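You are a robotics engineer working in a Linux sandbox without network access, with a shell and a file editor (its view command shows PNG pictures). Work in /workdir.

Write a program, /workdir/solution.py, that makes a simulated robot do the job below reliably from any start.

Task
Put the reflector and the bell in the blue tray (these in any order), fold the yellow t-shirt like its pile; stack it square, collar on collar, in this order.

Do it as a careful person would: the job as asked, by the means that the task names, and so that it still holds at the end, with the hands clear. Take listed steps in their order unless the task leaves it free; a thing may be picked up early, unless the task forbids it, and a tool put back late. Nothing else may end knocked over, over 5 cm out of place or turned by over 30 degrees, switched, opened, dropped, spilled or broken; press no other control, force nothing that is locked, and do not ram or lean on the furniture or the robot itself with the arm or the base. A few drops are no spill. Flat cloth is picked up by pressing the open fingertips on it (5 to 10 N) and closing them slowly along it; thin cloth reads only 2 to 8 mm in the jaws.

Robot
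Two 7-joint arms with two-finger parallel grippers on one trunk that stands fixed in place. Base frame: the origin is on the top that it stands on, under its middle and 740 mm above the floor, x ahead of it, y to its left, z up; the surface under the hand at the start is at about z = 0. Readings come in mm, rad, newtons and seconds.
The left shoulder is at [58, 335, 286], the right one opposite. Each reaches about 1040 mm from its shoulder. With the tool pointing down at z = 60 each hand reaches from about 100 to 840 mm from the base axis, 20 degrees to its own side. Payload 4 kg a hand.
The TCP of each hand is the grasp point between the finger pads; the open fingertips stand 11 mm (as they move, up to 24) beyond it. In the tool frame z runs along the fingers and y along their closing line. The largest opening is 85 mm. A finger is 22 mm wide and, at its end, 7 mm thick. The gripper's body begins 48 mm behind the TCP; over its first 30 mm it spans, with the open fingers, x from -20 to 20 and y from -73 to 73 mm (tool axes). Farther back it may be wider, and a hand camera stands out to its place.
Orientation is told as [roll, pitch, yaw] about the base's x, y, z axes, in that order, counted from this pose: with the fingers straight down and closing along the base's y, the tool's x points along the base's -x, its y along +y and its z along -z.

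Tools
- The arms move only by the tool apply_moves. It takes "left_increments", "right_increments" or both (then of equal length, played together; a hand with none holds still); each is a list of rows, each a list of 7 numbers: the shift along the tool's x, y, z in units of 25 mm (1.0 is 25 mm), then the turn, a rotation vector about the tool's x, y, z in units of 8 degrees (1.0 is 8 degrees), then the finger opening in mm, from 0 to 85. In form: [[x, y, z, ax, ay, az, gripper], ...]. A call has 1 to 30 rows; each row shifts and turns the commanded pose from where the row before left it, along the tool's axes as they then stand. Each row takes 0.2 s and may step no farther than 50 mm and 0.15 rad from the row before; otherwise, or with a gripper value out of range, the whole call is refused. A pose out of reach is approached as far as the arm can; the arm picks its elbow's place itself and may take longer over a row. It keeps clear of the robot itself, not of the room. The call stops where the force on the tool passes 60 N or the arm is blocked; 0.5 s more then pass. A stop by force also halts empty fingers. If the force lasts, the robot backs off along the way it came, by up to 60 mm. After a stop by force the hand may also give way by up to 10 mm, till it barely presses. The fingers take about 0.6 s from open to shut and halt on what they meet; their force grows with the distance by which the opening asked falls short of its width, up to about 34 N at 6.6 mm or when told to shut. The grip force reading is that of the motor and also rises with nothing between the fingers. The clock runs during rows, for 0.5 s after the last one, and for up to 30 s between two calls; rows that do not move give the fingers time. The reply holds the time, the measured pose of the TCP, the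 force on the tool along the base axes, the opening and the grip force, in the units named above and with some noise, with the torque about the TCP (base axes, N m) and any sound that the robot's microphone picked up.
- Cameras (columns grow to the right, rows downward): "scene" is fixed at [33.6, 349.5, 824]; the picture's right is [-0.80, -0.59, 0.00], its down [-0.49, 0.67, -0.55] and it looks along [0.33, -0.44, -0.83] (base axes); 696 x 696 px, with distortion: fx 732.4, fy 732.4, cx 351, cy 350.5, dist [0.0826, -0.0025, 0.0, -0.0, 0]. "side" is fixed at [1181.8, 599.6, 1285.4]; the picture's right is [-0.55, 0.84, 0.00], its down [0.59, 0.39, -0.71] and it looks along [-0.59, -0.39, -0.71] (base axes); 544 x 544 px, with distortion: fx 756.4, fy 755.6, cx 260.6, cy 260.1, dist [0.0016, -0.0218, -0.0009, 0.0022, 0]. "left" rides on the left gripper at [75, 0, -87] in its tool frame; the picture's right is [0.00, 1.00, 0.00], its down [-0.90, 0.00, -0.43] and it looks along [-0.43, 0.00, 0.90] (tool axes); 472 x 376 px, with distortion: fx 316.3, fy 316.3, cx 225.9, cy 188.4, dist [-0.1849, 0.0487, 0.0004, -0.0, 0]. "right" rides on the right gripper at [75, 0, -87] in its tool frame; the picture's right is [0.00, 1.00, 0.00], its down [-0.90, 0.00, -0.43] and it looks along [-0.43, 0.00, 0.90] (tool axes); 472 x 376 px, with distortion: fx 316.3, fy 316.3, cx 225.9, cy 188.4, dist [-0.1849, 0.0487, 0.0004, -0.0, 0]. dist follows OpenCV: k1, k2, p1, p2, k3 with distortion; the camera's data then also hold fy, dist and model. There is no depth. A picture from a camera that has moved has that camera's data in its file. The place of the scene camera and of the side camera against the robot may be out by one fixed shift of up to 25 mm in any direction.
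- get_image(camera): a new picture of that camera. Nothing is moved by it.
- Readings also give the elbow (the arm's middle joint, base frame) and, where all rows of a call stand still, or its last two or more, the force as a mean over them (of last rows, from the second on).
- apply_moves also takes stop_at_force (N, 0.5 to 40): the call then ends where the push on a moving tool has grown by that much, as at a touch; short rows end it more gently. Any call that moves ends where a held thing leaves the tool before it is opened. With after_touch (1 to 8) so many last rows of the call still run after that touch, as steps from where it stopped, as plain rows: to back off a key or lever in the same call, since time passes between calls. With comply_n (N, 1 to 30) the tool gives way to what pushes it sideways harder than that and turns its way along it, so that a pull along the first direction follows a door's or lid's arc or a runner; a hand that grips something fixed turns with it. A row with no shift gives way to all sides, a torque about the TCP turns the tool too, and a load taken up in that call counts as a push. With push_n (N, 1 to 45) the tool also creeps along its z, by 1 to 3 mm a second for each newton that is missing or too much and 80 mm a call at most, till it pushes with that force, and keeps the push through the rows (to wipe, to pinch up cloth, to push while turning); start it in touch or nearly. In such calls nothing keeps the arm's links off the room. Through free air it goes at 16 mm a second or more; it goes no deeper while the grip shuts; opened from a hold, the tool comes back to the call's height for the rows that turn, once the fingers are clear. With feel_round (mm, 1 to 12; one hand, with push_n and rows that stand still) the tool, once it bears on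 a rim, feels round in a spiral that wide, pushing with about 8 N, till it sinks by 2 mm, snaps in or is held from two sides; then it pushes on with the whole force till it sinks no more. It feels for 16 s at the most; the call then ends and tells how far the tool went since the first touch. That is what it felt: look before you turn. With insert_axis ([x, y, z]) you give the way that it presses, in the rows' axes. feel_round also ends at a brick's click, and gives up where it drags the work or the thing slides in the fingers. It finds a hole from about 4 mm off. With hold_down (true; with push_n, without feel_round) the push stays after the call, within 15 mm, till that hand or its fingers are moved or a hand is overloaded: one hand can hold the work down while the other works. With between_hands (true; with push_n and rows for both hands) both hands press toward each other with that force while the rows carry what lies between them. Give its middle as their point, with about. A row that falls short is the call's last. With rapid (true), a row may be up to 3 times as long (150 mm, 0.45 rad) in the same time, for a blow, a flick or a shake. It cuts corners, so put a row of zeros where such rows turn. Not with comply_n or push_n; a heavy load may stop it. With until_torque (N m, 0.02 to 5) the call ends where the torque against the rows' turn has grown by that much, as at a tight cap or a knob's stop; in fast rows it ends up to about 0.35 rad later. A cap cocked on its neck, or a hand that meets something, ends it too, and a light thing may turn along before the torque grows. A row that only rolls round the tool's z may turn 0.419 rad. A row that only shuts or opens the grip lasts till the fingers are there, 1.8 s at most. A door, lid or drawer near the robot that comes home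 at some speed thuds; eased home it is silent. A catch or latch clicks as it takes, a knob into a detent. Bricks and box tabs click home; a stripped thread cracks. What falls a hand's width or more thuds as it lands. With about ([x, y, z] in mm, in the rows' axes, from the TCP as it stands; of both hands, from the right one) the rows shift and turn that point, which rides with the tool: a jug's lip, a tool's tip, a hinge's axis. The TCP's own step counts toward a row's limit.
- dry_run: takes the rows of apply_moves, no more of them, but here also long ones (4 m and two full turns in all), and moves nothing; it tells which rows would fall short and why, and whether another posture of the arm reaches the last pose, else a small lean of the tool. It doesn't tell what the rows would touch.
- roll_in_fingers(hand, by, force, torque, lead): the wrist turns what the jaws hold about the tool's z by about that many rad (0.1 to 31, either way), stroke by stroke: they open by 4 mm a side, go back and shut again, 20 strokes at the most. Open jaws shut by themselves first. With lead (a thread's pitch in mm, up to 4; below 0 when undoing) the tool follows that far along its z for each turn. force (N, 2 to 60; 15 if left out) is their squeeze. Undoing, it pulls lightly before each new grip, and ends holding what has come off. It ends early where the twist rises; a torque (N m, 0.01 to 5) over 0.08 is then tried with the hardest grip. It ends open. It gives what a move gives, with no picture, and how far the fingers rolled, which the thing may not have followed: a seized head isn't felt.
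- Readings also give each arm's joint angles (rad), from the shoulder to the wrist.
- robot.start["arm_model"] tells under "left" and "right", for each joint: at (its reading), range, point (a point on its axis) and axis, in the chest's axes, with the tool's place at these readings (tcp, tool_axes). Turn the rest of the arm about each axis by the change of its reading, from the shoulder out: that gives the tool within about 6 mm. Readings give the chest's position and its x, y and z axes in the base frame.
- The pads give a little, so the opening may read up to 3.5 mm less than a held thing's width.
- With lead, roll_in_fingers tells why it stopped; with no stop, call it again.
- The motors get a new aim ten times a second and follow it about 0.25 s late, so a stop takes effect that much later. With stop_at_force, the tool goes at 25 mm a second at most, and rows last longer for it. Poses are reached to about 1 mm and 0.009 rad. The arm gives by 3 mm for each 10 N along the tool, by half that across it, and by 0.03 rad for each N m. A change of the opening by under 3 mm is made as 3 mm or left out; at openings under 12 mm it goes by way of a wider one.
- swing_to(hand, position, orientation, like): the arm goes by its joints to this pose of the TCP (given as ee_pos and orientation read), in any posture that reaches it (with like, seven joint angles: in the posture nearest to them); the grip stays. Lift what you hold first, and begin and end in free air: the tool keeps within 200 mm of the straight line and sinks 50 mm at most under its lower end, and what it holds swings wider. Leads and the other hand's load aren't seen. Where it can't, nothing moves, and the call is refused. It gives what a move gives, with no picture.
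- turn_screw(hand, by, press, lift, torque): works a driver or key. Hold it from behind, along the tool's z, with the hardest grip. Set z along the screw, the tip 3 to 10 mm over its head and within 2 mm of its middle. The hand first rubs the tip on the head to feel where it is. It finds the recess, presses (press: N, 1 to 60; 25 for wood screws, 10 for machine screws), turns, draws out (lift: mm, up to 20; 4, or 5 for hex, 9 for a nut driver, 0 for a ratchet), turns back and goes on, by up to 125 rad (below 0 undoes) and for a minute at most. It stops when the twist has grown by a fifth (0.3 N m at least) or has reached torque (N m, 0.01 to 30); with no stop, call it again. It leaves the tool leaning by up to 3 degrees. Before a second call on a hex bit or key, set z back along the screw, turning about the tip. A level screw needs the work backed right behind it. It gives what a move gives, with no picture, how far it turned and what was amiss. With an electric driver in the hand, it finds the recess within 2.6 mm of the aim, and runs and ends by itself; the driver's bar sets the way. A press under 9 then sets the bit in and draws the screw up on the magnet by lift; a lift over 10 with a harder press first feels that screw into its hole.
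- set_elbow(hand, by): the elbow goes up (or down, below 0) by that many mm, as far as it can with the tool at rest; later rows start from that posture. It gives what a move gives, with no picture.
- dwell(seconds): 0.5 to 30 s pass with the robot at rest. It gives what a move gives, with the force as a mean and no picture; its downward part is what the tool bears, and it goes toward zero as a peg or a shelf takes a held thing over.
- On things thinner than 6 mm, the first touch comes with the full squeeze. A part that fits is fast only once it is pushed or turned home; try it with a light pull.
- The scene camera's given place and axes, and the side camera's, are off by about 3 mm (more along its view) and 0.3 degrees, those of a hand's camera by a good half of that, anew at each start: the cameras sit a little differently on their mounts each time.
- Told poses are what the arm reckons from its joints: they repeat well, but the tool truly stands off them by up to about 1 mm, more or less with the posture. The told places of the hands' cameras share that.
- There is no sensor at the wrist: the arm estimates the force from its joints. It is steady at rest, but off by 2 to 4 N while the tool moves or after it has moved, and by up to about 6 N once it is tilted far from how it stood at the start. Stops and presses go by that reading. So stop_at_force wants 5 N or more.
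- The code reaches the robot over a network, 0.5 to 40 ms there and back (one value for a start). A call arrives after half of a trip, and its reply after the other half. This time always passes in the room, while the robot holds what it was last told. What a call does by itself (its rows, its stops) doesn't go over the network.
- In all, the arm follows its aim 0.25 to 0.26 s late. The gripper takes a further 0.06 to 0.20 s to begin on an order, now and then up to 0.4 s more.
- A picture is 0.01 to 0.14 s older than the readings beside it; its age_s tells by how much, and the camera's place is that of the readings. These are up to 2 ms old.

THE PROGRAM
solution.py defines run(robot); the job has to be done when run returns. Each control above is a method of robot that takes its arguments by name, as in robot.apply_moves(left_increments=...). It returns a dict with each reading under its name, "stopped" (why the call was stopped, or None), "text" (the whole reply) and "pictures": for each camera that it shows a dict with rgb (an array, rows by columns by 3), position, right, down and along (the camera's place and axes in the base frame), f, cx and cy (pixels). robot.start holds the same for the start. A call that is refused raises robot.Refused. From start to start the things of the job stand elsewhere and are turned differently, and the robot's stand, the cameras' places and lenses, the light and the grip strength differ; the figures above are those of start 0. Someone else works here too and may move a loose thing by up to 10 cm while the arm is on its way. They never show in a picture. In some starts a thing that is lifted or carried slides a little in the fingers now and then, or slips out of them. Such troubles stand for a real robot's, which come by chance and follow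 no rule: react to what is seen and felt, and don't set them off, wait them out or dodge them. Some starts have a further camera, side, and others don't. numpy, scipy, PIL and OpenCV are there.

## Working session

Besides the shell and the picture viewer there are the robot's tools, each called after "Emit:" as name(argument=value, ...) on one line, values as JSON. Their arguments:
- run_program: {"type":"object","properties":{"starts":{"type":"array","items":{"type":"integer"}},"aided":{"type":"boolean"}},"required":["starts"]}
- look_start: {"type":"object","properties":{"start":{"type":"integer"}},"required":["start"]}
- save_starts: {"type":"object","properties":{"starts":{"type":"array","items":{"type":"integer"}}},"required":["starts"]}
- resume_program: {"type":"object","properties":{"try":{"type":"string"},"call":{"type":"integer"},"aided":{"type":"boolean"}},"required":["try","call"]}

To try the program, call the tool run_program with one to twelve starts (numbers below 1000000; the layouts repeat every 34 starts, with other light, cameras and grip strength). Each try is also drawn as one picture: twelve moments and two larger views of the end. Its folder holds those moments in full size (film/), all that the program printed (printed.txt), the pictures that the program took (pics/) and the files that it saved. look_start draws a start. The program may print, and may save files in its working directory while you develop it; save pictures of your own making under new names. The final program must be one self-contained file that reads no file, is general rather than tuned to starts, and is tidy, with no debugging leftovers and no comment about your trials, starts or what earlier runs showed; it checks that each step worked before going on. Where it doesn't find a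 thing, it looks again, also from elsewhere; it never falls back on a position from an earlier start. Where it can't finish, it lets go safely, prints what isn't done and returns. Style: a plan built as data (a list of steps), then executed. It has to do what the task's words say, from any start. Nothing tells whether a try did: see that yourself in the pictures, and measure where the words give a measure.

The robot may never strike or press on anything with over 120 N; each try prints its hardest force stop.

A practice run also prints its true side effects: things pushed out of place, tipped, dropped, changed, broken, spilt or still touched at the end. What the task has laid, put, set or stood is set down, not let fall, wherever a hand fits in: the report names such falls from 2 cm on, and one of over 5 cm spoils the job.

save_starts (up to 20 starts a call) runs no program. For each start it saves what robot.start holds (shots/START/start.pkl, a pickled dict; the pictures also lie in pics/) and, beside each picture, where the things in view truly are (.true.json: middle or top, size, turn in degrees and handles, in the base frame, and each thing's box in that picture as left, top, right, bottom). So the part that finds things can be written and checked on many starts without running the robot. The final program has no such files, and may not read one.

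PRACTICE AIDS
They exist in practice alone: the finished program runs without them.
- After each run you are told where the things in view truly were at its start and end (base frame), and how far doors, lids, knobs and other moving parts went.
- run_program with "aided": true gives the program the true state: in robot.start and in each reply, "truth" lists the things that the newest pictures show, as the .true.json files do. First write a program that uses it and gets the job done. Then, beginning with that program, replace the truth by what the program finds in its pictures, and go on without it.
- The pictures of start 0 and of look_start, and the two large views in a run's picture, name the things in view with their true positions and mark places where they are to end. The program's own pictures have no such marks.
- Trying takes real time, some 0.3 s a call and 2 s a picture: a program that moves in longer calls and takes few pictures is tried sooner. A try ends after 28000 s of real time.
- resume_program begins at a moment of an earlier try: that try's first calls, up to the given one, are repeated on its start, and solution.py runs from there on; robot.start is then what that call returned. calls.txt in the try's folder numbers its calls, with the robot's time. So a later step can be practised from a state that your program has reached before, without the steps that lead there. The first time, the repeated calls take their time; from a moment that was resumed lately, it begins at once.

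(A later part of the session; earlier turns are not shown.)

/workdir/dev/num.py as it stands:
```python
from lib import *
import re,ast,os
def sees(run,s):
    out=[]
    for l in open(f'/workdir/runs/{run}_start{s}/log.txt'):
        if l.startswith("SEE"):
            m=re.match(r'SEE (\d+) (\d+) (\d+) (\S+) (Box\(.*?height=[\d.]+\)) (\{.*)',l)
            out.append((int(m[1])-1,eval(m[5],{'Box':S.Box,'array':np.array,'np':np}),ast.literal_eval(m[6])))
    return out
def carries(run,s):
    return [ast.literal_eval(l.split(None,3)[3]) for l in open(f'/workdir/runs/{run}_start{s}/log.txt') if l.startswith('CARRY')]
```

```bash
cd /workdir; cat src/g_cloth.py src/h_fold.py
```

```text
# ---------------------------------------------------------------- seeing the shirt

# A spread shirt, measured from the middle of its hem as (toward the collar, aside).
SHIRT_LENGTH, BODY_HALF, ARMPIT, CUFF = 432.0, 158.0, 250.0, (332.0, 228.0)
SHIRT_AREA = 145000.0
# The collar's seam is an arc round the neck, with these half axes (down the chest, aside).
COLLAR_SEAM, NECK_TO_PRINT = (60.0, 55.0), 146.0
PILE_NECK = 104.0       # how far the neck of a folded shirt lies from its middle


@dataclass
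class Corner:
    place: np.ndarray
    inward: np.ndarray
    angle: float        # between the edges right at the corner
    wide_angle: float   # between the edges a hand's width away

    def inside(self, depth):
        return self.place + depth * self.inward


def count_near(corners, places):
    return sum(any(np.linalg.norm(corner.place - place) < 60 for place in places) for corner in corners)


def grown(box, margin):
    return Box(box.middle, box.angle, box.length + 2 * margin, box.width + 2 * margin, box.height)


def cover(box, view, sheet, z):
    """The cells of the plane at height z in which a picture shows a box."""
    corners = box.corners() - view.position[:2]
    levels = [view.position[:2] + corners * (view.position[2] - z) / (view.position[2] - h) for h in (0, box.height)]
    cells = (np.concatenate(levels) - sheet.low) / sheet.cell
    return cv2.fillConvexPoly(np.zeros(sheet.shape, np.uint8), cv2.convexHull(cells[:, ::-1].astype(np.int32)), 1) > 0


class Cloth:
    """The largest yellow cloth in the pictures, as it lies at height z; the pile is left out."""

    def __init__(self, views, middle, z, pile=None):
        self.sheet = sheet = Sheet.around(middle, 420, 2.0)
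        self.colours = colours = Colours(*Mosaic(views).top(sheet, z))
        yellow = smoothed(colours.yellow, 1.0)
        for view in views if pile else []:
            yellow &= ~cover(grown(pile, 5), view, sheet, z)
        parts = blobs(ndimage.binary_opening(yellow, iterations=2), sheet, 12000)
        if not parts:
            raise Setback("the shirt is not in sight")
        self.mask = parts[0]
        self.area = self.mask.sum() * sheet.cell ** 2
        self.box = enclosing_box(sheet.xy[self.mask], 110.0)
        self.distances = signed_distance(self.mask, sheet)
        line = max(cv2.findContours(self.mask.astype(np.uint8), cv2.RETR_EXTERNAL, cv2.CHAIN_APPROX_NONE)[0], key=len)
        self.edge = evenly(sheet.place(np.concatenate([line, line[:1]])[:, 0, ::-1]), 3.0)
        self.hidden = 3.0 * (sheet.read(cv2.erode(colours.seen.astype(np.uint8), np.ones((5, 5))), self.edge) < 1).sum()

    def distance(self, xy):
        return self.sheet.read(self.distances, xy, 100.0)

    def corners(self):
        """The places where the outline turns outward sharply."""
        edge = ndimage.gaussian_filter1d(self.edge, 0.8, axis=0, mode="wrap")
        back, ahead, far_back, far_ahead = (unit(np.roll(edge, steps, 0) - edge) for steps in (11, -11, 35, -35))
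        inward = unit(back + ahead)
        angle, wide = (np.arccos(np.clip((a * b).sum(1), -1, 1)) for a, b in ((back, ahead), (far_back, far_ahead)))
        angle = np.where(self.distance(edge + 8 * inward) < 0, angle, np.pi)
        sharpest = (angle < np.radians(135)) & (angle == ndimage.minimum_filter1d(angle, 13, mode="wrap"))
        return [Corner(self.edge[k], inward[k], angle[k], wide[k]) for k in np.flatnonzero(sharpest)]

    def far_corners(self, held):
        """Pairs of corners, the sharpest and farthest apart first; those just held come late."""
        return sorted(itertools.combinations(self.corners(), 2), key=lambda pair: (
            40 * (pair[0].angle + pair[1].angle) - np.linalg.norm(pair[0].place - pair[1].place)
            + 170 * count_near(pair, held)))

    def hem(self, held):
        """Two square corners with a straight edge as long as the hem between them, or None."""
        fits = []
        for pair in itertools.combinations(self.corners(), 2):
            width = np.linalg.norm(pair[0].place - pair[1].place)
            bulge = np.abs(self.distance(np.linspace(pair[0].place, pair[1].place, 20))).max()
            skew = sum(abs(angle - np.pi / 2) for corner in pair for angle in (corner.angle, corner.wide_angle))
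            misfit = bulge + 15 * skew + over(2 * BODY_HALF - width) / 6 + over(width - 2 * BODY_HALF - 10)
            if width > BODY_HALF + 30:
                fits.append((misfit + 5 * count_near(pair, held) ** 2, pair))
        misfit, pair = min(fits, key=lambda fit: fit[0], default=(np.inf, None))
        return pair if misfit < 60 and self.area > 0.35 * SHIRT_AREA else None

    def spread_frame(self, guess, table):
        """Where a flat shirt lies near a guess (the hem's middle, the collar's way), or None."""
        body = evenly(np.array([(ARMPIT - 50, -BODY_HALF), (0, -BODY_HALF), (0, BODY_HALF), (ARMPIT - 50, BODY_HALF)]), 10)
        place, misfit = fit_outline(self.sheet, self.mask, body, [*guess.middle, guess.angle])
        frame = Box(place[:2], place[2], 0, 0)
        shoulders = frame.point(np.array([340, 340, 375]), np.array([-95, 95, 0]))
        covered = (self.distance(shoulders) < 0) | (table.distance(shoulders) > 0)
        near = np.linalg.norm(frame.middle - guess.middle) < 70 and abs(frame.angle - guess.angle) < 0.25
        whole = covered.all() and self.area > 0.8 * SHIRT_AREA
        return frame if near and whole and np.percentile(np.abs(misfit), 85) < 14 else None

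    def lies_open(self, frame, table):
        """Whether a flat shirt has its full length and both of its sleeves out."""
        along, aside = frame.local(self.sheet.xy[self.mask]).T
        sleeves = [(side * aside[along > ARMPIT - 30] > BODY_HALF + 7).sum() * self.sheet.cell ** 2 for side in (1, -1)]
        collar = frame.point(SHIRT_LENGTH - 37)
        return min(sleeves) > 800 and (self.distance(collar) < 0 or table.distance(collar) > -8)

    def corners_at(self, places):
        corners = self.corners()
        return [min(corners, key=lambda corner: np.linalg.norm(corner.place - place)) for place in places]

    def shows_print(self, frame):
        chest = Box(frame.point(SHIRT_LENGTH - NECK_TO_PRINT), frame.angle, 170, 170).distance(self.sheet.xy) < 0
        return (print_mask(self.colours, self.mask, self.sheet) & chest).sum() * self.sheet.cell ** 2 > 120

    def ends(self, frame, half_width):
        """Between which distances along a frame's axis the cloth lies."""
        along, aside = frame.local(self.edge).T
        along = along[np.abs(aside) < half_width]
        if len(along) < 10:
            raise Rumpled("the shirt does not lie where it was laid")
        return np.median(along[along < (along.min() + along.max()) / 2]), along.max()

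    def sides(self, frame, low, high):
        """For each side of a frame's axis (1 is its left), how far out the cloth ends between two distances along it."""
        along, aside = frame.local(self.sheet.xy[self.mask]).T
        bands = [aside[np.abs(along - middle) < 3] for middle in np.linspace(low, high, 5)]
        if not all(len(band) for band in bands):
            raise Rumpled("the shirt does not lie where it was laid")
        return {side: np.median([(side * band).max() for band in bands]) for side in (1, -1)}


def find_front(view, pile):
    """Where the neck and the middle of the print lie on the pile, from its middle; None if the print is hidden."""
    sheet = Sheet.around(pile.middle, 220, 1.5)
    colours = Colours(*view.top(sheet, pile.height + 20))
    cloth = ndimage.binary_fill_holes(colours.yellow) & (pile.distance(sheet.xy) < 40)
    printed = print_mask(colours, cloth, sheet)
    if printed.sum() * sheet.cell ** 2 < 300:
        return None
    chest = pile.local(sheet.xy[printed]).mean(0)
    dark = cv2.GaussianBlur(colours.light, (0, 0), 2.5) - colours.light
    dark = cv2.GaussianBlur(np.clip(dark, -0.04, 0.04) * ndimage.binary_erosion(cloth, iterations=4), (0, 0), 1.0)
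    seam = heading(np.radians(np.arange(115, 246, 3))) * COLLAR_SEAM
    necks = chest + np.array(list(itertools.product(NECK_TO_PRINT + np.arange(-18, 19, 1.5), np.arange(-45, 46, 1.5))))
    match = sheet.read(dark, pile.point(*np.moveaxis(necks[:, None] + seam, -1, 0))).mean(1)
    return necks[match.argmax()], chest
# ---------------------------------------------------------------- planning the shirt's moves

# The folded shirt is a little narrower at the hem, so that the lower half stays hidden under the chest.
PACKET_LENGTH, HEM_HALF, SHOULDER_HALF = 229.0, 75.0, 88.0
EDGE_INSET, CORNER_INSET, HEM_STRETCH, HEM_DROP = 3.0, 8.0, 10.0, 420.0
CUFF_SPAN, CUFF_DROP, SHOULDER_DROP = 415.0, 345.0, 400.0
FLAP_SHIFT = 8.0        # both sides are put down this far to the left of their mirror images
# A pinch on the strip's corner gathers the least cloth at this slant of its closing line, and more at any other.
BEST_SLANT, MOST_GATHERED = 0.3, 45.0
PACKET_CREEP = 15.0     # how far the packet's middle moves toward the collar as it is let go and smoothed
PINCH_HEIGHT = 1.0
# Edges of several layers are scooped up: one finger pins them a bite from the edge, the other comes from outside.
STRIP_BITE, PACKET_BITE, SCOOP_START = 26.0, 32.0, 22.0
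STRIP_GRIP, PACKET_GRIP = 57.0, 62.0    # how far from the middle the hands take them


def lay_way(end, axis, length, laid):
    """The way that lays hanging cloth out along an axis, moving against it and dragging the cloth a little."""
    taut = min(laid - 60, 0.75 * length)
    steps = [(laid + 35, length + 10), (laid - 0.4 * taut, length - 0.4 * taut), (laid - taut, length - taut + 5),
             (6, 16), (0, 10)]
    return np.array([at_height(end + along * axis, z) for along, z in steps])


def hang_tracks(pinches, span, last_span, way, axis):
    """Both hands lift their pinches (left, right), draw them apart, and follow the way side by side."""
    middle, line = np.mean(pinches, 0), pinches[0] - pinches[1]
    turn = wrap(bearing(across(axis)) - bearing(line))
    lifted = 0.3 * middle + 0.7 * way[1, :2]
    rise = ((middle, PINCH_HEIGHT), (middle, 90), (lifted, 220), (lifted, 225), ((lifted + way[0, :2]) / 2, way[0, 2] + 25))
    middles = np.concatenate([[at_height(xy, z) for xy, z in rise], way])
    turns = turn * np.array([0, 0, 0.4, 0.4, 0.7] + [1] * len(way))
    first = np.linalg.norm(line)
    spans = np.array([first, first, min(first + 20, span), *[span] * 4, *[last_span] * 3])
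    offsets = np.column_stack([heading(bearing(line) + turns) * spans[:, None] / 2, 0 * spans])
    return {hand: Track(middles + SIDE[hand] * offsets, bearing(across(line)), 20, 8, turns) for hand in HANDS}


def arc_track(start, end, height, insist, drawback=0.0):
    """A pinch that is carried over in an arc, as when turning a page."""
    angles = np.linspace(0, np.pi, 5)
    xy = start + np.outer(1 - np.cos(angles), end - start) / 2
    z = np.linspace(PINCH_HEIGHT, height, 5) + 0.375 * np.linalg.norm(end - start) * np.sin(angles)
    return Track(np.column_stack([xy, z]), bearing(end - start), insist, 25, drawback=drawback)


def either_way(tracks):
    """The ways to share one or two tracks out to the hands."""
    return [dict(zip(hands, tracks)) for hands in (HANDS, HANDS[::-1])]


def easiest(options, limits):
    """The paths, the cost and the tracks of the best of several sets of tracks."""
    rated = [(*orient(tracks, limits), tracks) for tracks in options]
    return min(rated, key=lambda result: result[1] + max(track.drawback for track in result[2].values()))


def side_track(frame, side, along, aside, line, drawback=0.0):
    """The arc that mirrors a place on one side of the shirt in a line along it."""
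    end = side * (2 * line - aside) + FLAP_SHIFT
    return arc_track(frame.point(along, side * aside), frame.point(along, end), 12, 10, drawback=drawback)


def hem_tracks(frame, side, start, edge):
    """Arcs for the side's edge: best from the hem's corner, else from farther up or farther in."""
    return [side_track(frame, side, start + 15 + up, edge - EDGE_INSET - inward, HEM_HALF + 8, up / 10 + inward / 4)
            for up, inward in ((0, 0), (25, 0), (50, 0), (0, 14), (25, 14))]


def sleeve_track(frame, side, along, aside):
    """A sleeve that does not lie stretched out has slack, and so is drawn farther over."""
    return side_track(frame, side, along, aside, SHOULDER_HALF + 12 - np.clip(CUFF[1] - aside, 0, 45) / 4)


def half_track(frame, along, aside, slant=BEST_SLANT, insist=30):
    """The arc that turns a corner of the narrow strip over toward the shoulders; at its end the bite falls forward."""
    line = SHIRT_LENGTH - PACKET_LENGTH + 4 - MOST_GATHERED * np.sin(slant - BEST_SLANT) ** 2
    return replace(arc_track(frame.point(along, aside), frame.point(2 * line - along, aside), 28, insist),
                   leans=np.outer([0, 0, 0, 0.5, 1], -0.5 * heading(frame.angle)),
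                   closing=frame.angle - slant * np.sign(aside), opening=STRIP_BITE + SCOOP_START + 3,
                   scoop=heading(frame.angle - 0.8 * np.sign(aside)))


def half_tracks(frame, pinches, limits):
    """The arcs for both corners, each as long as suits the slant that its hand can pinch with."""
    paths, tracks = easiest(either_way([half_track(frame, *pinch) for pinch in pinches]), limits)[::2]
    for hand, path in paths.items():
        along, aside = frame.local(path[0])
        slant = wrap(frame.angle - path[0, 3] - np.pi / 2, np.pi) * np.sign(aside)
        tracks[hand] = half_track(frame, along, aside, slant, insist=1000)
    return tracks


def transfer_tracks(packet, goal, flip, short):
    """Lift the packet by its fold, hang it over the goal's collar end, or short of it, and lay it front up.

    The boxes point to the collar, and their height is that of the surface under the packet.
    """
    length = packet.length - PACKET_BITE
    lifts = [(PACKET_BITE, PINCH_HEIGHT), (PACKET_BITE + 35, 110), (150, length + 60)]
    touch = packet.length / 2 - PACKET_CREEP - short
    end = touch - length + min(short, 0)
    lay = [(-60, length + 45), (touch - 40, length + 40), (touch, length + 15), (touch - 12, length - 18),
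           (end + 0.62 * length, 0.7 * length), (end + 0.25 * length, 0.34 * length), (end, 16)]
    turns = wrap(goal.angle + flip * np.pi - packet.angle) * np.repeat([0, 1], [len(lifts), len(lay)])
    leans = np.outer(np.arange(len(turns)) >= len(turns) - 2, 0.6 * heading(goal.angle))
    hangs, steady, tracks = np.array([0, 0.5, 1, 1, 1, 1, 1, 1, 0.5, 0]), np.repeat([110, 20], [7, 2]), {}
    for hand in HANDS:
        aside = PACKET_GRIP * SIDE[hand] * np.sign(np.cos(packet.angle))
        points = [at_height(packet.point(along - packet.length / 2, aside), packet.height + z) for along, z in lifts]
        points += [at_height(goal.point(along, -aside if flip else aside), goal.height + z) for along, z in lay]
        tracks[hand] = Track(np.array(points), packet.angle, 80, steady, turns, leans, rolls=2.0, hangs=hangs,
                             drawback=short / 2, opening=PACKET_BITE + SCOOP_START, scoop=heading(packet.angle))
    return tracks


def room(scene, xy):
    """The distance from places on the table to the nearest thing or part of the robot."""
    feet = np.array([(0, 0), SHOULDER["left"][:2], SHOULDER["right"][:2]])
    return np.min([box.distance(xy) for box in scene.arms.limits.boxes]
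                  + [np.linalg.norm(xy - foot, axis=-1) - 55 for foot in feet], 0)


def awkward(xy, hands=HANDS):
    """A rough measure of how far the hands have to lean to get to places on the table."""
    reach = [np.linalg.norm(xy - SHOULDER[hand][:2], axis=-1) for hand in hands]
    return np.min([(over(280 - r) / 85) ** 2 + (over(r - 660) / 85) ** 2 for r in reach], 0)


def frames_to_try(scene, rough_cost, count):
    """The frames (middle, angle) that a rough cost finds best, no two of them alike."""
    grid = np.array(list(itertools.product(np.arange(90, 700, 12), np.arange(-700, 701, 14),
                                           np.radians(np.arange(-45, 46, 5)))))
    grid = grid[(scene.table.distance(grid) < -20) & (room(scene, grid[:, :2]) > 15)]

    def at(points):
        return grid[:, None, :2] + turned(np.array(points, float)[None], grid[:, 2:])

    cost, found = rough_cost(at) + (grid[:, 2] / 0.4) ** 2, []
    left = cost.copy()
    for _ in range(count):
        best = left.argmin()
        found.append((cost[best], Box(grid[best, :2], grid[best, 2], 0, 0)))
        left[np.linalg.norm((grid - grid[best]) * [1.5, 1, 200], axis=1) < 45] = np.inf
    return found


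def choose_frame(scene):
    """Where to spread the shirt for folding: the middle of its hem and the direction of its collar."""
    body = [(SHIRT_LENGTH, 0), *itertools.product(np.linspace(0, 370, 9), np.linspace(-BODY_HALF, BODY_HALF, 7))]
    hem, cuffs = mirrored([(0, BODY_HALF)]), mirrored([CUFF])

    def rough_cost(at):
        cost = (over(22 - room(scene, at(body))) / 8).max(1) ** 2
        cost += (over(45 - room(scene, at(hem))) / 15).sum(1) + (over(30 - room(scene, at(cuffs))) / 18).sum(1)
        cost += ((over(scene.table.distance(at(hem)) + 30) / 6) ** 2).sum(1)
        cost += ((over(scene.table.distance(at(cuffs)) + 25) / 14) ** 2).sum(1)
        cost += (over(scene.table.distance(at(body))).max(1) / 45) ** 2
        cost += sum(awkward(at([(0, SIDE[hand] * BODY_HALF), (SHIRT_LENGTH, SIDE[hand] * BODY_HALF)]), [hand]).sum(1)
                    for hand in HANDS)
        return cost

    def full_cost(frame):
        axis = heading(frame.angle)
        way = lay_way(frame.point(15), axis, HEM_DROP, HEM_DROP)[[0, 2, 4]]
        lay = {hand: Track(way + at_height(SIDE[hand] * BODY_HALF * across(axis), 0), frame.angle, 20, 8)
               for hand in HANDS}
        moves = [[lay], either_way([half_track(frame, STRIP_BITE, side * STRIP_GRIP) for side in (1, -1)])]
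        moves += [either_way([hem_tracks(frame, side, 0, BODY_HALF)[1], sleeve_track(frame, side, *np.subtract(CUFF, 12))])
                  for side in (1, -1)]
        return sum(easiest(options, scene.arms.limits)[1] for options in moves) / 3

    return min(frames_to_try(scene, rough_cost, 5), key=lambda found: found[0] + full_cost(found[1]))[1]


def lane_widths(scene, low, high):
    """How far to the left and to the right of the shirt's place the table is free between two distances along it."""
    lane = np.arange(low, high, 20)
    return [next(aside for aside in range(140, 300, 8)
                 if aside > 270 or room(scene, scene.place.point(lane, side * aside)).min() < 35) for side in (1, -1)]


def opening_tracks(scene, pinches, span=CUFF_SPAN, drop=CUFF_DROP, margin=55):
    """Lift two corners, draw them apart, and lay the shirt out in a free lane, its lower edge away from the robot."""
    frame = scene.place
    far = next(along for along in range(390, 0, -10) if along < 220
               or scene.table.distance(frame.point(along, np.array([BODY_HALF, -BODY_HALF]))).max() < -margin)
    near = max(far - drop, 50)
    left, right = lane_widths(scene, near - 10, near + 190)
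    last = min(span, left + right)
    offset = np.clip(0, last / 2 - right, left - last / 2)
    way = lay_way(frame.point(near, offset), heading(frame.angle), drop, far - near)
    return hang_tracks(pinches, span, last, way, heading(frame.angle))


def spreading_tracks(scene, pinches, drawback):
    """Hang the shirt by its hem, held taut so that it does not roll over, and lay it out in its place."""
    axis, span = heading(scene.place.angle), 2 * (BODY_HALF - CORNER_INSET)
    way = lay_way(scene.place.point(15), axis, HEM_DROP, HEM_DROP)
    tracks = hang_tracks(pinches, span + HEM_STRETCH, span + HEM_STRETCH, way, axis)
    for hand, track in tracks.items():
        track.points[-1, :2] -= SIDE[hand] * (HEM_STRETCH - 4) / 2 * across(axis)
        track.drawback = drawback
    return tracks


def crosswise_tracks(scene, pinches, side):
    """Hang the shirt by its hem and lay it out across its place, with the collar to one side."""
    axis, span = side * across(heading(scene.place.angle)), 2 * (BODY_HALF - CORNER_INSET)
    ahead, behind = np.minimum(lane_widths(scene, 45, 345)[::side], [260, 170])
    way = lay_way(scene.place.point(195) - (behind - 10) * axis, axis, HEM_DROP, ahead + behind - 10)
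    return hang_tracks(pinches, span, span, way, axis)
```

```bash
cd /workdir; cat src/i_steps.py src/j_plan.py; cat dev/x9.py
```

```text
# ---------------------------------------------------------------- handling the shirt

MOST_CARRIES = 40       # after so many moves of the cloth the spreading is given up


def backed_off(pose, distance):
    return pose - np.concatenate([distance * tool_axes(pose)[:, 2], np.zeros(3)])


def holding(arms, hands):
    return [hand for hand in hands if 0.8 < arms.width(hand) < 22]


def work_fingers(arms, poses, openings, scoops):
    """Append rows that set the openings in turn; the hands sway by a hair, so that no row waits for the fingers."""
    for opening, sway in itertools.product(openings, (1.2, 0.0)):
        arms.add({hand: opened(pose, opening, scoops[hand]) + [*(sway * heading(pose[3])), 0, 0, 0, 0]
                  for hand, pose in poses.items()}, dict.fromkeys(poses, float(opening)))


def pinch(arms, poses, opening, scoops):
    """Press the open fingertips on the cloth and close them slowly along it; returns the hands that hold it."""
    starts = {hand: opened(pose, opening, scoops[hand]) for hand, pose in poses.items()}
    arms.pose = arms.measured()
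    arms.add({hand: raised(pose, 14) for hand, pose in starts.items()})
    arms.play()
    arms.add(starts, rows=2)
    work_fingers(arms, poses, [*np.arange(opening, 12, -7), 0], scoops)
    arms.play()
    for _ in range(3):
        stuck = [hand for hand in poses if arms.width(hand) > 14]
        if stuck:
            arms.add({hand: raised(arms.pose[hand], 2) for hand in stuck}, rows=3)
            arms.play()
    return holding(arms, poses)


def release(arms, hands):
    work_fingers(arms, {hand: arms.pose[hand] for hand in hands}, [34, 34], dict.fromkeys(hands, (0, 0)))
    arms.add({hand: backed_off(arms.pose[hand], 40) for hand in hands}, step=20)
    arms.lift(hands, max(arms.pose[hand][2] for hand in hands) + 50)


def follow_holding(arms, paths, step, turn_back, until=None):
    """Follow paths from where the hands are; tells whether the cloth came along.

    If it did not, what is still held is put down at the paths' start or, from the point turn_back on, at their end.
    """
    held = holding(arms, paths)
    arms.follow({hand: path[:until] for hand, path in paths.items()}, step)
    if arms.play(exact=False) and holding(arms, paths) == held:
        return True
    off = sum(np.linalg.norm(path[:, :3] - arms.pose[hand][:3], axis=1) for hand, path in paths.items())
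    reached = off.argmin()
    for point in range(reached, -1, -1) if reached < turn_back else range(reached, len(off)):
        if holding(arms, paths):
            arms.add({hand: path[point] for hand, path in paths.items()}, step=step)
            arms.play(exact=False)
    set_down(arms)
    return False


def hang_and_lay(arms, paths, step):
    """Lift the cloth, widen the hands' distance until it is taut, and go on no wider; tells whether it came along."""
    line = paths["left"][:, :2] - paths["right"][:, :2]
    spans = np.linalg.norm(line, axis=1)
    if spans[3] - spans[2] < 15:
        return follow_holding(arms, paths, step, turn_back=2)
    if not follow_holding(arms, paths, step, turn_back=2, until=3):
        return False
    arms.add({hand: path[3] for hand, path in paths.items()})
    if not arms.play(exact=False, stop_at_force=7):
        span = np.linalg.norm(arms.pose["left"][:2] - arms.pose["right"][:2]) - 12
        inward = np.pad(over(spans - span)[:, None] / 2 * unit(line), ((0, 0), (0, 4)))
        paths = {hand: np.array([eased(hand, pose, arms.limits) for pose in path - SIDE[hand] * inward])
                 for hand, path in paths.items()}
    return follow_holding(arms, {hand: path[3:] for hand, path in paths.items()}, step, turn_back=0)


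def carry_cloth(scene, options, step=ROW_SHIFT, hang=False, enough=2):
    """Pinch the cloth, carry it along the easiest of the tracks and let go; tells whether it came along."""
    arms = scene.arms
    scene.carries += 1
    paths, cost, tracks = easiest(options, arms.limits)
    if cost > 1.5 * TOO_TIGHT:
        raise Setback("the shirt is out of reach")
    opening, goals = max(track.opening for track in tracks.values()), {}
    for hand, path in paths.items():
        path[0] = resting_on(path[0])
        above = in_free_air(raised(opened(path[0], opening, tracks[hand].scoop), 20), path[0, 2] + 70)
        goals[hand] = eased(hand, above, arms.limits)
    resting = {OTHER[hand]: arms.aside(OTHER[hand], paths[hand]) for hand in paths if len(paths) == 1}
    arms.travel({**resting, **goals}, dict.fromkeys(paths, opening))
    scene.cloth = None
    pinched = pinch(arms, {hand: path[0] for hand, path in paths.items()}, opening,
                    {hand: track.scoop for hand, track in tracks.items()})
    carried = len(pinched) >= min(enough, len(paths))
    if carried and hang:
        carried = hang_and_lay(arms, paths, step)
    elif carried:
        carried = follow_holding(arms, paths, step, turn_back=len(paths[pinched[0]]) // 2)
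    scene.held = [arms.pose[hand][:2] for hand in paths]
    release(arms, paths)
    if not carried and any(scene.things["tray"].distance(path[0]) < 70 for path in paths.values()):
        scene.locate("tray")
    return carried


def see_shirt(scene, z=5.0):
    """Look at the shirt where it is expected, and from elsewhere until all of its outline has been seen."""
    views, attempts = [], iter(range(5))
    while scene.cloth is None:
        if next(attempts, None) is None:
            raise Setback("the shirt is not in sight")
        if scene.shirt is None:
            overview(scene)
            scene.shirt = spot_shirt(scene)
            continue
        outline = grown(scene.shirt, 25).corners()
        points = evenly(np.concatenate([outline, outline[:1]]), 90)
        points = scene.shirt.middle + 0.9 * (points - scene.shirt.middle)
        try:
            views.append(look_at(scene.arms, np.column_stack([points, 0 * points[:, 0]]), nearest=400, avoid=views))
            cloth = Cloth(views, scene.shirt.middle, z, scene.things["pile"])
        except Setback:
            scene.shirt = None
            continue
        scene.shirt = cloth.box
        if cloth.hidden < 10 or len(views) > 2:
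            scene.cloth = cloth
    return scene.cloth


def expect(scene, frame, low, high, half_width):
    scene.shirt = Box(frame.point((low + high) / 2), frame.angle, high - low, 2 * half_width, 110.0)


def within_reach(scene, cloth, wished, depth=2.0):
    """The place on the cloth nearest to a wished one where the fingers find table and room."""
    places = cloth.sheet.xy[cloth.distances < -depth]
    places = places[(scene.table.distance(places) < -12) & (room(scene, places) > 30)]
    if not len(places):
        raise Setback("the shirt cannot be reached")
    nearest = places[np.linalg.norm(places - wished, axis=1).argmin()]
    return wished if np.linalg.norm(nearest - wished) < cloth.sheet.cell else nearest


def hem_pinches(scene, cloth, corners):
    """Where to take the hem by two corners, in their order."""
    line = unit(corners[0].place - corners[1].place)
    inward = across(line) * np.sign(across(line) @ (corners[0].inward + corners[1].inward))
    return [within_reach(scene, cloth, corner.place + EDGE_INSET * inward - sign * CORNER_INSET * line)
            for corner, sign in zip(corners, (1, -1))]


def hem_orders(scene, corners):
    """The ways to give the hem's corners to the hands, the better one first: it leaves the front underneath."""
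    left, right = sorted(corners, key=lambda corner: -scene.place.local(corner.place)[1])
    line = unit(left.place - right.place)
    if abs(line @ heading(scene.place.angle)) < 0.8:
        return [(left, right)]
    keeps_face = across(left.inward + right.inward) @ line > 0
    body = Box((left.place + right.place) / 2, bearing(across(-line if keeps_face else line)), 0, 0)
    return [(left, right), (right, left)][::-1 if keeps_face == scene.cloth.shows_print(body) else 1]


def turn_over(scene):
    """Swap the hands on the hem, by way of setting it down crosswise, and spread the shirt on its other face."""
    cloth = scene.cloth
    pinches = hem_pinches(scene, cloth, cloth.corners_at(scene.frame.point(0, np.array([BODY_HALF, -BODY_HALF]))))
    if not carry_cloth(scene, [crosswise_tracks(scene, pinches, side) for side in (1, -1)], hang=True):
        return False
    expect(scene, scene.place, 20, 350, 170)
    swapped = see_shirt(scene).corners_at(scene.held[::-1])
    return count_near(swapped, scene.held) == 2 and spread_by_hem(scene, [swapped])


def transfer(scene, packet, goal, flip, enough=2):
    """Carry the packet to a place, and note whether it lies on the pile then; tells whether all went as planned."""
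    options = [transfer_tracks(packet, goal, flip, short) for short in (-25, -5, 10, 20)]
    carried = carry_cloth(scene, options, step=35, enough=enough)
    pile, (left, right) = scene.things["pile"], scene.held
    scene.stacked = None
    if pile.distance((left + right) / 2) < 20:
        axis = across(unit(left - right)) * -np.sign(np.cos(pile.angle))
        middle = (left + right) / 2 + (packet.length / 2 - PACKET_BITE) * axis
        scene.shirt, scene.stacked = None, Box(middle, bearing(axis), packet.length, packet.width, pile.height)
    return carried


def packet_on_table(frame, cloth):
    """The box of the folded shirt, from its near edge to the collar."""
    fold = cloth.ends(frame, 50)[0]
    sides, length = cloth.sides(frame, fold + 25, fold + 65), SHIRT_LENGTH - fold
    middle = np.clip(0, 70 - sides[-1], sides[1] - 70) if sides[1] + sides[-1] > 210 else (sides[1] - sides[-1]) / 2
    return Box(frame.point(fold + length / 2, middle), frame.angle, length, 2 * SHOULDER_HALF)


def collar_swing(packet, cloth):
    """How far to the left of the hands' middle the collar hangs when a lopsided packet is lifted by its fold."""
    along, aside = packet.local(cloth.edge).T
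    left, right = (along[np.abs(aside - side * PACKET_GRIP) < 8].min(initial=0) for side in (1, -1))
    far = cloth.ends(packet, 75)[1]
    shoulders = cloth.sides(packet, far - 45, far - 25)
    return np.clip(left - right + 0.35 * (shoulders[1] - shoulders[-1]) - FLAP_SHIFT, -26, 26)


def sleeve_pinch(scene, frame, side):
    """The place (along, aside) nearest to the tip of a sleeve that sticks out, or None."""
    places = scene.cloth.sheet.xy[scene.cloth.distances < -9]
    local = frame.local(places) * [1, side]
    free = ((scene.table.distance(places) < -16) & (room(scene, places) > 38)
            & (local[:, 0] > 250) & (local[:, 1] > SHOULDER_HALF + 22))
    return local[free][(local[free] @ [0.7, 1.0]).argmax()] if free.any() else None


def hang_and_see(scene, *options):
    """Hang the shirt along the easiest of the tracks, and look at how it has come to lie."""
    carried = carry_cloth(scene, options, hang=True)
    expect(scene, scene.place, 0, SHIRT_LENGTH, CUFF[1])
    see_shirt(scene)
    return carried


def spread_by_hem(scene, orders):
    return hang_and_see(scene, *(spreading_tracks(scene, hem_pinches(scene, scene.cloth, corners), 15 * rank)
                                 for rank, corners in enumerate(orders)))


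def spread_by_far_end(scene):
    far_end = scene.place.local(scene.cloth.edge)[:, 0].max() + 40
    return spread_by_hem(scene, [scene.cloth.corners_at(scene.place.point(far_end, np.array([190, -190])))])


def shake_out(scene):
    """Free the hem of a roughly spread shirt by lifting its sleeves, and spread it again."""
    sleeves = {side: sleeve_pinch(scene, scene.place, side) for side in (1, -1)}
    if all(sleeve is not None for sleeve in sleeves.values()):
        pinches = [scene.place.point(along, side * aside) for side, (along, aside) in sleeves.items()]
        if hang_and_see(scene, opening_tracks(scene, pinches)):
            spread_by_far_end(scene)


def unfold(scene):
    """Lay the folded shirt front up on the table, and let it fall open by lifting its shoulders."""
    place, scene.folded = scene.place, False
    packet = scene.stacked or packet_on_table(scene.frame, see_shirt(scene, 14.0))
    goal = Box(place.point(max(220, packet.length / 2 + 35)), place.angle + np.pi, 0, 0)
    transfer(scene, packet, goal, flip=not scene.stacked, enough=1)
    if scene.stacked:
        raise Setback("the shirt did not come off the pile")
    scene.shirt = replace(goal, length=packet.length + 30, width=220)
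    for _ in range(3):
        cloth = see_shirt(scene, 14.0)
        collar = place.local(cloth.edge)[:, 0].min()
        sides = cloth.sides(place, collar + 70, collar + 110)
        middle = np.clip(0, SHOULDER_HALF - sides[-1], sides[1] - SHOULDER_HALF)
        pinches = [within_reach(scene, cloth, place.point(collar + 28, middle + 68 * side), 10) for side in (1, -1)]
        span = np.linalg.norm(pinches[0] - pinches[1]) + 8
        carried = hang_and_see(scene, opening_tracks(scene, pinches, span, SHOULDER_DROP, margin=85))
        if carried and scene.cloth.area > 0.4 * SHIRT_AREA:
            if spread_by_far_end(scene):
                shake_out(scene)
            return


def spread_shirt(scene):
    """Lay the shirt out flat, front down: first by two far corners, to free the hem, then by the hem."""
    scene.place = scene.place or choose_frame(scene)
    if scene.stacked or scene.folded:
        unfold(scene)
    by_hem, second_goes = False, 2
    while scene.carries < MOST_CARRIES:
        cloth = see_shirt(scene)
        frame = scene.frame = cloth.spread_frame(scene.place, scene.table)
        hem = cloth.hem(scene.held)
        if frame and cloth.shows_print(frame):
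            by_hem = turn_over(scene)
        elif frame and (cloth.lies_open(frame, scene.table) or not second_goes):
            return
        elif frame or (by_hem and cloth.area > 0.55 * SHIRT_AREA and (not hem or count_near(hem, scene.held) == 2)):
            shake_out(scene)
            by_hem, second_goes = False, second_goes - bool(frame)
        elif hem:
            by_hem = spread_by_hem(scene, hem_orders(scene, hem))
        else:
            corners = sorted(cloth.far_corners(scene.held)[0], key=lambda corner: -corner.place[1])
            hang_and_see(scene, opening_tracks(scene, [within_reach(scene, cloth, c.inside(14)) for c in corners]))
            by_hem = False
    raise Setback("the shirt does not lie flat")


def fold_side(scene, side):
    """Fold one side of the shirt, with its sleeve, over onto the back; again, if a part stays out."""
    frame, scene.folded = scene.frame, True
    for _ in range(4):
        cloth = see_shirt(scene, 7.0)
        edge, sleeve = cloth.sides(frame, 20, 60)[side], sleeve_pinch(scene, frame, side)
        sleeves = [] if sleeve is None else [sleeve_track(frame, side, *sleeve)]
        if edge > HEM_HALF + 35:
            hems = hem_tracks(frame, side, cloth.ends(frame, 70)[0], edge)
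            carry_cloth(scene, [shared for hem in hems for shared in either_way(sleeves + [hem])], step=35)
        elif sleeves:
            carry_cloth(scene, either_way(sleeves), step=35)
        else:
            return
    raise Rumpled("the shirt's side does not stay folded")


def fold_half(scene):
    """Bring the hem up toward the shoulders."""
    frame, cloth = scene.frame, see_shirt(scene, 7.0)
    low, high = cloth.sides(frame, 25, 90), cloth.sides(frame, 290, 350)
    if not (125 < low[1] + low[-1] < 200 and 155 < high[1] + high[-1] < 208):
        raise Rumpled("the folded sides do not leave the width of the pile")
    hem, chest = (frame.point(along, (sides[1] - sides[-1]) / 2)
                  for along, sides in ((cloth.ends(frame, 50)[0], low), (320, high)))
    scene.frame = frame = Box(hem, bearing(chest - hem), 0, 0)
    edge = frame.local([within_reach(scene, cloth, frame.point(6, side * STRIP_GRIP)) for side in (1, -1)])
    if not carry_cloth(scene, [half_tracks(frame, edge + [STRIP_BITE - 6, 0], scene.arms.limits)]):
        raise Setback("the hem did not come along")
    expect(scene, frame, SHIRT_LENGTH - PACKET_LENGTH - 20, SHIRT_LENGTH + 20, SHOULDER_HALF + 20)


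def stack(scene):
    """Turn the packet over onto the pile, collar on collar."""
    frame, cloth = scene.frame, see_shirt(scene, 14.0)
    packet, (along, aside) = packet_on_table(frame, cloth), frame.local(cloth.edge).T
    if abs(packet.length - PACKET_LENGTH) > 32 or along.max() > SHIRT_LENGTH + 30 or np.ptp(aside) > PILE_SIZE[1] + 35:
        raise Rumpled("the packet does not have the size of the pile")
    pile, swing = scene.locate("pile"), collar_swing(packet, cloth)
    goal = replace(pile, middle=pile.point(0, swing / 2), angle=pile.angle + swing / (packet.length - PACKET_BITE))
    if not transfer(scene, packet, goal, flip=True) and not scene.stacked:
        raise Setback("the packet did not come along")


def stroke(scene, place, shift, opening, turn=0.0):
    """Press the open fingertips lightly on the stack and draw them a little way; the upper layers go along."""
    arms, pile = scene.arms, scene.things["pile"]
    points = np.array([at_height(pile.point(*xy), pile.height + 6) for xy in (place, np.add(place, shift))])
    track = Track(points, pile.angle + bearing(across(shift)), 30, 1e3, np.array([0, turn]), rolls=0.0)
    paths, cost, _ = easiest([{hand: track} for hand in HANDS], arms.limits)
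    (hand, (start, end)), = paths.items()
    if cost > TOO_TIGHT:
        return
    arms.travel({hand: eased(hand, raised(start, 85), arms.limits), OTHER[hand]: arms.aside(OTHER[hand], paths[hand])},
                {hand: opening})
    arms.add({hand: raised(start, 40)})
    arms.play()
    height = lower(arms, hand, start, 5)
    arms.add({hand: arms.pose[hand]}, rows=3)
    arms.add({hand: raised(end, height)}, step=6)
    arms.play(exact=False, push_n=4)
    arms.lift([hand], CLEAR_HEIGHT, step=25)


def inspect_stack(scene):
    """How far the shirt's neck and chest are off their places, and how far it juts out over the pile's edges."""
    pile, views = scene.things["pile"], []
    half = np.array([pile.length, pile.width]) / 2
    patch = pile.point(*np.transpose(list(itertools.product(np.linspace(-1.25, 1.25, 6), repeat=2)) * half))
    for sign in (1, -1):
        views.append(look_at(scene.arms, np.column_stack([patch, np.full(len(patch), pile.height)]), nearest=380,
                             aim=at_height(pile.point(*(sign * half)), pile.height)))
    fronts = [front for front in (find_front(view, pile) for view in views) if front]
    if not fronts:
        raise Rumpled("the shirt on the pile does not show its front")
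    neck, chest = np.mean(fronts, 0) - [(PILE_NECK, 0), (PILE_NECK - NECK_TO_PRINT, 0)]
    outlines = [pile.local(Cloth([view], pile.middle, pile.height).edge) for view in views]
    juts = []
    for axis, sign in itertools.product((0, 1), (1, -1)):
        nearest = np.argmin([abs(sign * pile.local(view.position)[axis] - half[axis]) for view in views])
        juts.append((sign * outlines[nearest][:, axis]).max() - half[axis])
    return neck, chest, np.array(juts)


def smooth(scene):
    """Stroke the crease that the fingers have left out toward the fold and toward the collar."""
    stroke(scene, (-100, 0), (-14, 0), OPEN)
    stroke(scene, (0, 0), (14, 0), OPEN)


def square_up(scene):
    """Stroke the collar of the shirt on the pile toward its place, until it lies square."""
    for tries_left in (2, 1, 0):
        neck, chest, juts = inspect_stack(scene)
        along, aside = -np.clip(0.85 * neck, [-20, -30], [12, 30])
        if tries_left and abs(neck[1]) > 15:
            stroke(scene, (50, 0.7 * neck[1] + 52 * np.sign(aside)), (0, aside), 50.0, aside / 170)
        elif tries_left and not -11 < neck[0] < 19:
            stroke(scene, (0 if along > 0 else -70, 0), (along, 0), OPEN)
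        else:
            break
    too_large = juts.max() > 25 or juts.reshape(2, 2).sum(1).max() > 36
    if too_large or abs(neck[0]) > 23 or abs(neck[1]) > 20 or abs(chest[1]) > 20:
        raise Rumpled("the shirt does not lie square on the pile")


def keep_in_tray(scene):
    """Make sure that the small things have stayed in the tray."""
    for name in SMALL_THINGS:
        put_in_tray(scene, name)


def clear_hands(scene):
    scene.arms.go_home()
# ---------------------------------------------------------------- the plan

@dataclass
class Step:
    aim: str
    action: callable
    arguments: tuple = ()
    needs_shape: bool = False   # whether the step builds on the shape that the shirt was given before


SPREAD = Step("spread the shirt out, front down", spread_shirt)
PLAN = [
    Step("look over the table", survey),
    *(Step(f"put the {name} in the tray", put_in_tray, (name,)) for name in SMALL_THINGS),
    SPREAD,
    Step("fold the shirt's left side in", fold_side, (1,), needs_shape=True),
    Step("fold the shirt's right side in", fold_side, (-1,), needs_shape=True),
    Step("fold the shirt in half", fold_half, needs_shape=True),
    Step("stack the shirt on its pile", stack, needs_shape=True),
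    Step("smooth the shirt", smooth, needs_shape=True),
    Step("have the shirt lie square on its pile", square_up, needs_shape=True),
    Step("check the things in the tray", keep_in_tray),
    Step("take the hands clear", clear_hands),
]
TRIES_PER_STEP, FRESH_STARTS = 4, 3


def carry_out(scene, step):
    """Try a step until it has worked; returns what kept it from working, or None."""
    problem = None
    for _ in range(TRIES_PER_STEP):
        try:
            return step.action(scene, *step.arguments)
        except Setback as setback:
            problem = setback
        with contextlib.suppress(Setback):
            let_go(scene.arms)
        if isinstance(problem, Rumpled) and step.needs_shape:
            break
    return problem


def run(robot):
    scene, index, fresh_starts = Scene(robot), 0, 0
    while index < len(PLAN):
        step = PLAN[index]
        problem = carry_out(scene, step)
        if not problem:
            index += 1
        elif step.needs_shape and fresh_starts < FRESH_STARTS and scene.carries < MOST_CARRIES - 10:
            index, fresh_starts = PLAN.index(SPREAD), fresh_starts + 1
        else:
            print(f"Stopped, as {problem}. Not done:", "; ".join(step.aim for step in PLAN[index:-1]))
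            with contextlib.suppress(Setback):
                clear_hands(scene)
            return
    print("The job is done.")
def shirt(): T=TRUTH.get('yellow t-shirt',{}); return {k:T.get(k) for k in ('neck','own_corners','top_z')}
_inspect=inspect_stack
def inspect_stack(scene):
    r=_inspect(scene)
    log('INSPECT',len(VIEWS),*[np.round(x).tolist() for x in r],shirt(),TRUTH.get('folded yellow t-shirt')); print('| neck,chest,juts',*[np.round(x).tolist() for x in r],'top',shirt()['top_z'],end=' ')
    return r
_stroke=stroke
def stroke(scene,*a,**k):
    log('STROKE',scene.arms.robot.n,a); _stroke(scene,*a,**k)
PASS=[0]; FORCE=False
class End(Exception): pass
_co=carry_out
def carry_out(scene,step):
    f=step.action; n=f.__name__
    if step is SPREAD: PASS[0]+=1; print('\nPASS',PASS[0],end=' ')
    def g(*a):
        try:
            if FORCE and PASS[0]==2 and n==('stack' if VAR%2 else 'fold_half'): raise Rumpled('forced')
            r=f(*a)
            if FORCE and n=='square_up': raise Rumpled('forced')
            if FORCE and PASS[0]>=3 and step is SPREAD: raise End
            return r
        except Setback as e: print('SETBACK',n,e); log('SETBACK',type(e).__name__,e); raise
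    log('STEP',step.aim); return _co(scene,Step(step.aim,g,step.arguments,step.needs_shape))
_run=run
def run(robot):
    try: _run(Rob(robot))
    except End: pass
    log('END',len(VIEWS),TRUTH)
TRIES_PER_STEP=3
NC=[0]; _cc=carry_cloth
def carry_cloth(*a,**k):
    NC[0]+=1
    if NC[0]>17: print('TOO MANY'); raise End
    return _cc(*a,**k)
```

```bash
cd /workdir; cat dev/hooks.py; cat dev/rec.py; ls -la view/m.jpg; ls runs | tail -3; ls runs/$(ls runs | tail -1) | head -20
```

```text
# ---- experiment
import os, time, pickle
START=int(os.getcwd().split('start')[-1]); VAR=START//34
LOG=open('log.txt','w')
def log(*a): print(*a,file=LOG,flush=True)
_call=Arms.call
def call(self,control,**k):
    t0=time.time(); _call(self,control,**k); r=self.reading
    dev=[np.round(np.linalg.norm(posture(h,pose_from_reading(h,r))[2][14]-r[h+'_elbow'])) for h in HANDS]
    log(self.robot.n,control,'t %.1f real %.0f'%(r['time'],time.time()-t0),r['stopped'],[(h[0],r[h+'_ee_pos'],r[h+'_ft_force'],r[h+'_gripper_width']) for h in HANDS],'elb',*dev)
    if 'reach' in r['text'] or 'block' in str(r['stopped']): log('   TEXT',repr([l for l in r['text'].split('\n') if 'reach' in l or 'short' in l]),[r[h+'_joint angles'] for h in HANDS])
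Arms.call=call
TRUTH={}
class Rob:
    def __init__(s,r): s.r=r; s.start=r.start; s.Refused=r.Refused; s.n=0; s.note(r.start)
    def note(s,x):
        for t in x.get('truth',[]):
            if not (t['name'].startswith('folded') and t['centre'][2]<20): TRUTH[t['name']]=t
    def __getattr__(s,n):
        def f(**k):
            x=getattr(s.r,n)(**k); s.note(x); s.n+=1; return x
        return f
_snap=snap; VIEWS=[]
def snap(arms,hand,*a,**k):
    v=_snap(arms,hand,*a,**k); VIEWS.append(v)
    pickle.dump(dict(v.__dict__,hand=hand,truth=dict(TRUTH)),open('v%03d.pkl'%len(VIEWS),'wb')); log('VIEW',len(VIEWS),hand); return v
_see=see_shirt
def see_shirt(scene,*a,**k):
    c=_see(scene,*a,**k); log('SEE',len(VIEWS),scene.arms.robot.n,round(c.area),c.hidden,scene.frame or scene.place,TRUTH.get('yellow t-shirt',{})); return c
_easiest=easiest
_carry=carry_cloth
def carry_cloth(scene,options,*a,**k):
    p,c,_=_easiest(options,scene.arms.limits)
    log('CARRY',scene.arms.robot.n,round(c,1),{h:np.round(np.r_[q[0,:3],np.degrees(q[0,3:]),q[-1,:3],np.degrees(q[-1,3:])]).tolist() for h,q in p.items()})
    D=lambda v: v.__dict__ if isinstance(v,Box) else v
    pickle.dump(dict(table=D(scene.table),shirt=D(scene.shirt),frame=D(scene.frame),place=D(scene.place),fixed=[b.__dict__ for b in scene.fixed],things={n:b.__dict__ for n,b in scene.things.items()}),open('state%03d.pkl'%scene.arms.robot.n,'wb'))
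    r=_carry(scene,options,*a,**k); log('CARRIED',r)
    if not r: print('LOST',end=' ')
    return r
_pinch=pinch
def pinch(arms,poses,*a,**k):
    r=_pinch(arms,poses,*a,**k); print([arms.width(h) for h in poses],end=' '); return r
# rec.py RUN starts: the views of the later spreading steps with the pinches that followed
from num import *
run=sys.argv[1]; W=int(os.environ.get('W',220)); C=int(os.environ.get('C',8)); ims=[]
for s in sys.argv[2:]:
    V=views(run,s); L=open(f'/workdir/runs/{run}_start{s}/log.txt').read().split('\n'); on=False; last=None; n=0; cur=None; E=iter(sees(run,s)); k0=len(ims)
    for l in L:
        if l.startswith('STEP'): n+=l.startswith('STEP spread'); on=l.startswith('STEP spread') and n>int(os.environ.get('SKIP',1))
        if l.startswith('SEE'):
            k,fr,T=next(E); new=k!=last; last=k if on else None
            if on and new:
                sh=S.Sheet.around(np.array(T['centre'][:2]),330,660/W); cur=np.ascontiguousarray(V[k].top(sh,8.)[0]); ims.append(cur)
                for j,p in enumerate(T['own_corners']+[T['neck']]): dot(cur,sh,p[:2],[(255,0,0),(255,0,0),(255,255,255),(255,255,255),(0,255,0)][j],2)
                text(cur,f"{s} {T['lies_open']}",s=.45,at=(3,12))
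        if on and cur is not None and l.startswith('CARRY '):
            for q in ast.literal_eval(l.split(None,3)[3]).values(): cv2.circle(cur,tuple(map(int,px(sh,q[:2]))),5,(0,0,255),1)
        if on and cur is not None and (l.startswith('CARRIED False') or l.startswith('SETBACK')): text(cur,'X' if l[0]=='C' else l[-22:],s=.4,at=(3,W-5-14*(l[0]=='C')))
show(ims,C,W,W)
-rw-r--r-- 1 agent agent 506526 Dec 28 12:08 view/m.jpg
025_start667
025_start668
025_start671
calls.txt
film
film.png
log.txt
pics
printed.txt
solution.py
state059.pkl
state068.pkl
state077.pkl
state089.pkl
state096.pkl
state103.pkl
state112.pkl
state121.pkl
v001.pkl
v002.pkl
v003.pkl
v004.pkl
v005.pkl
```

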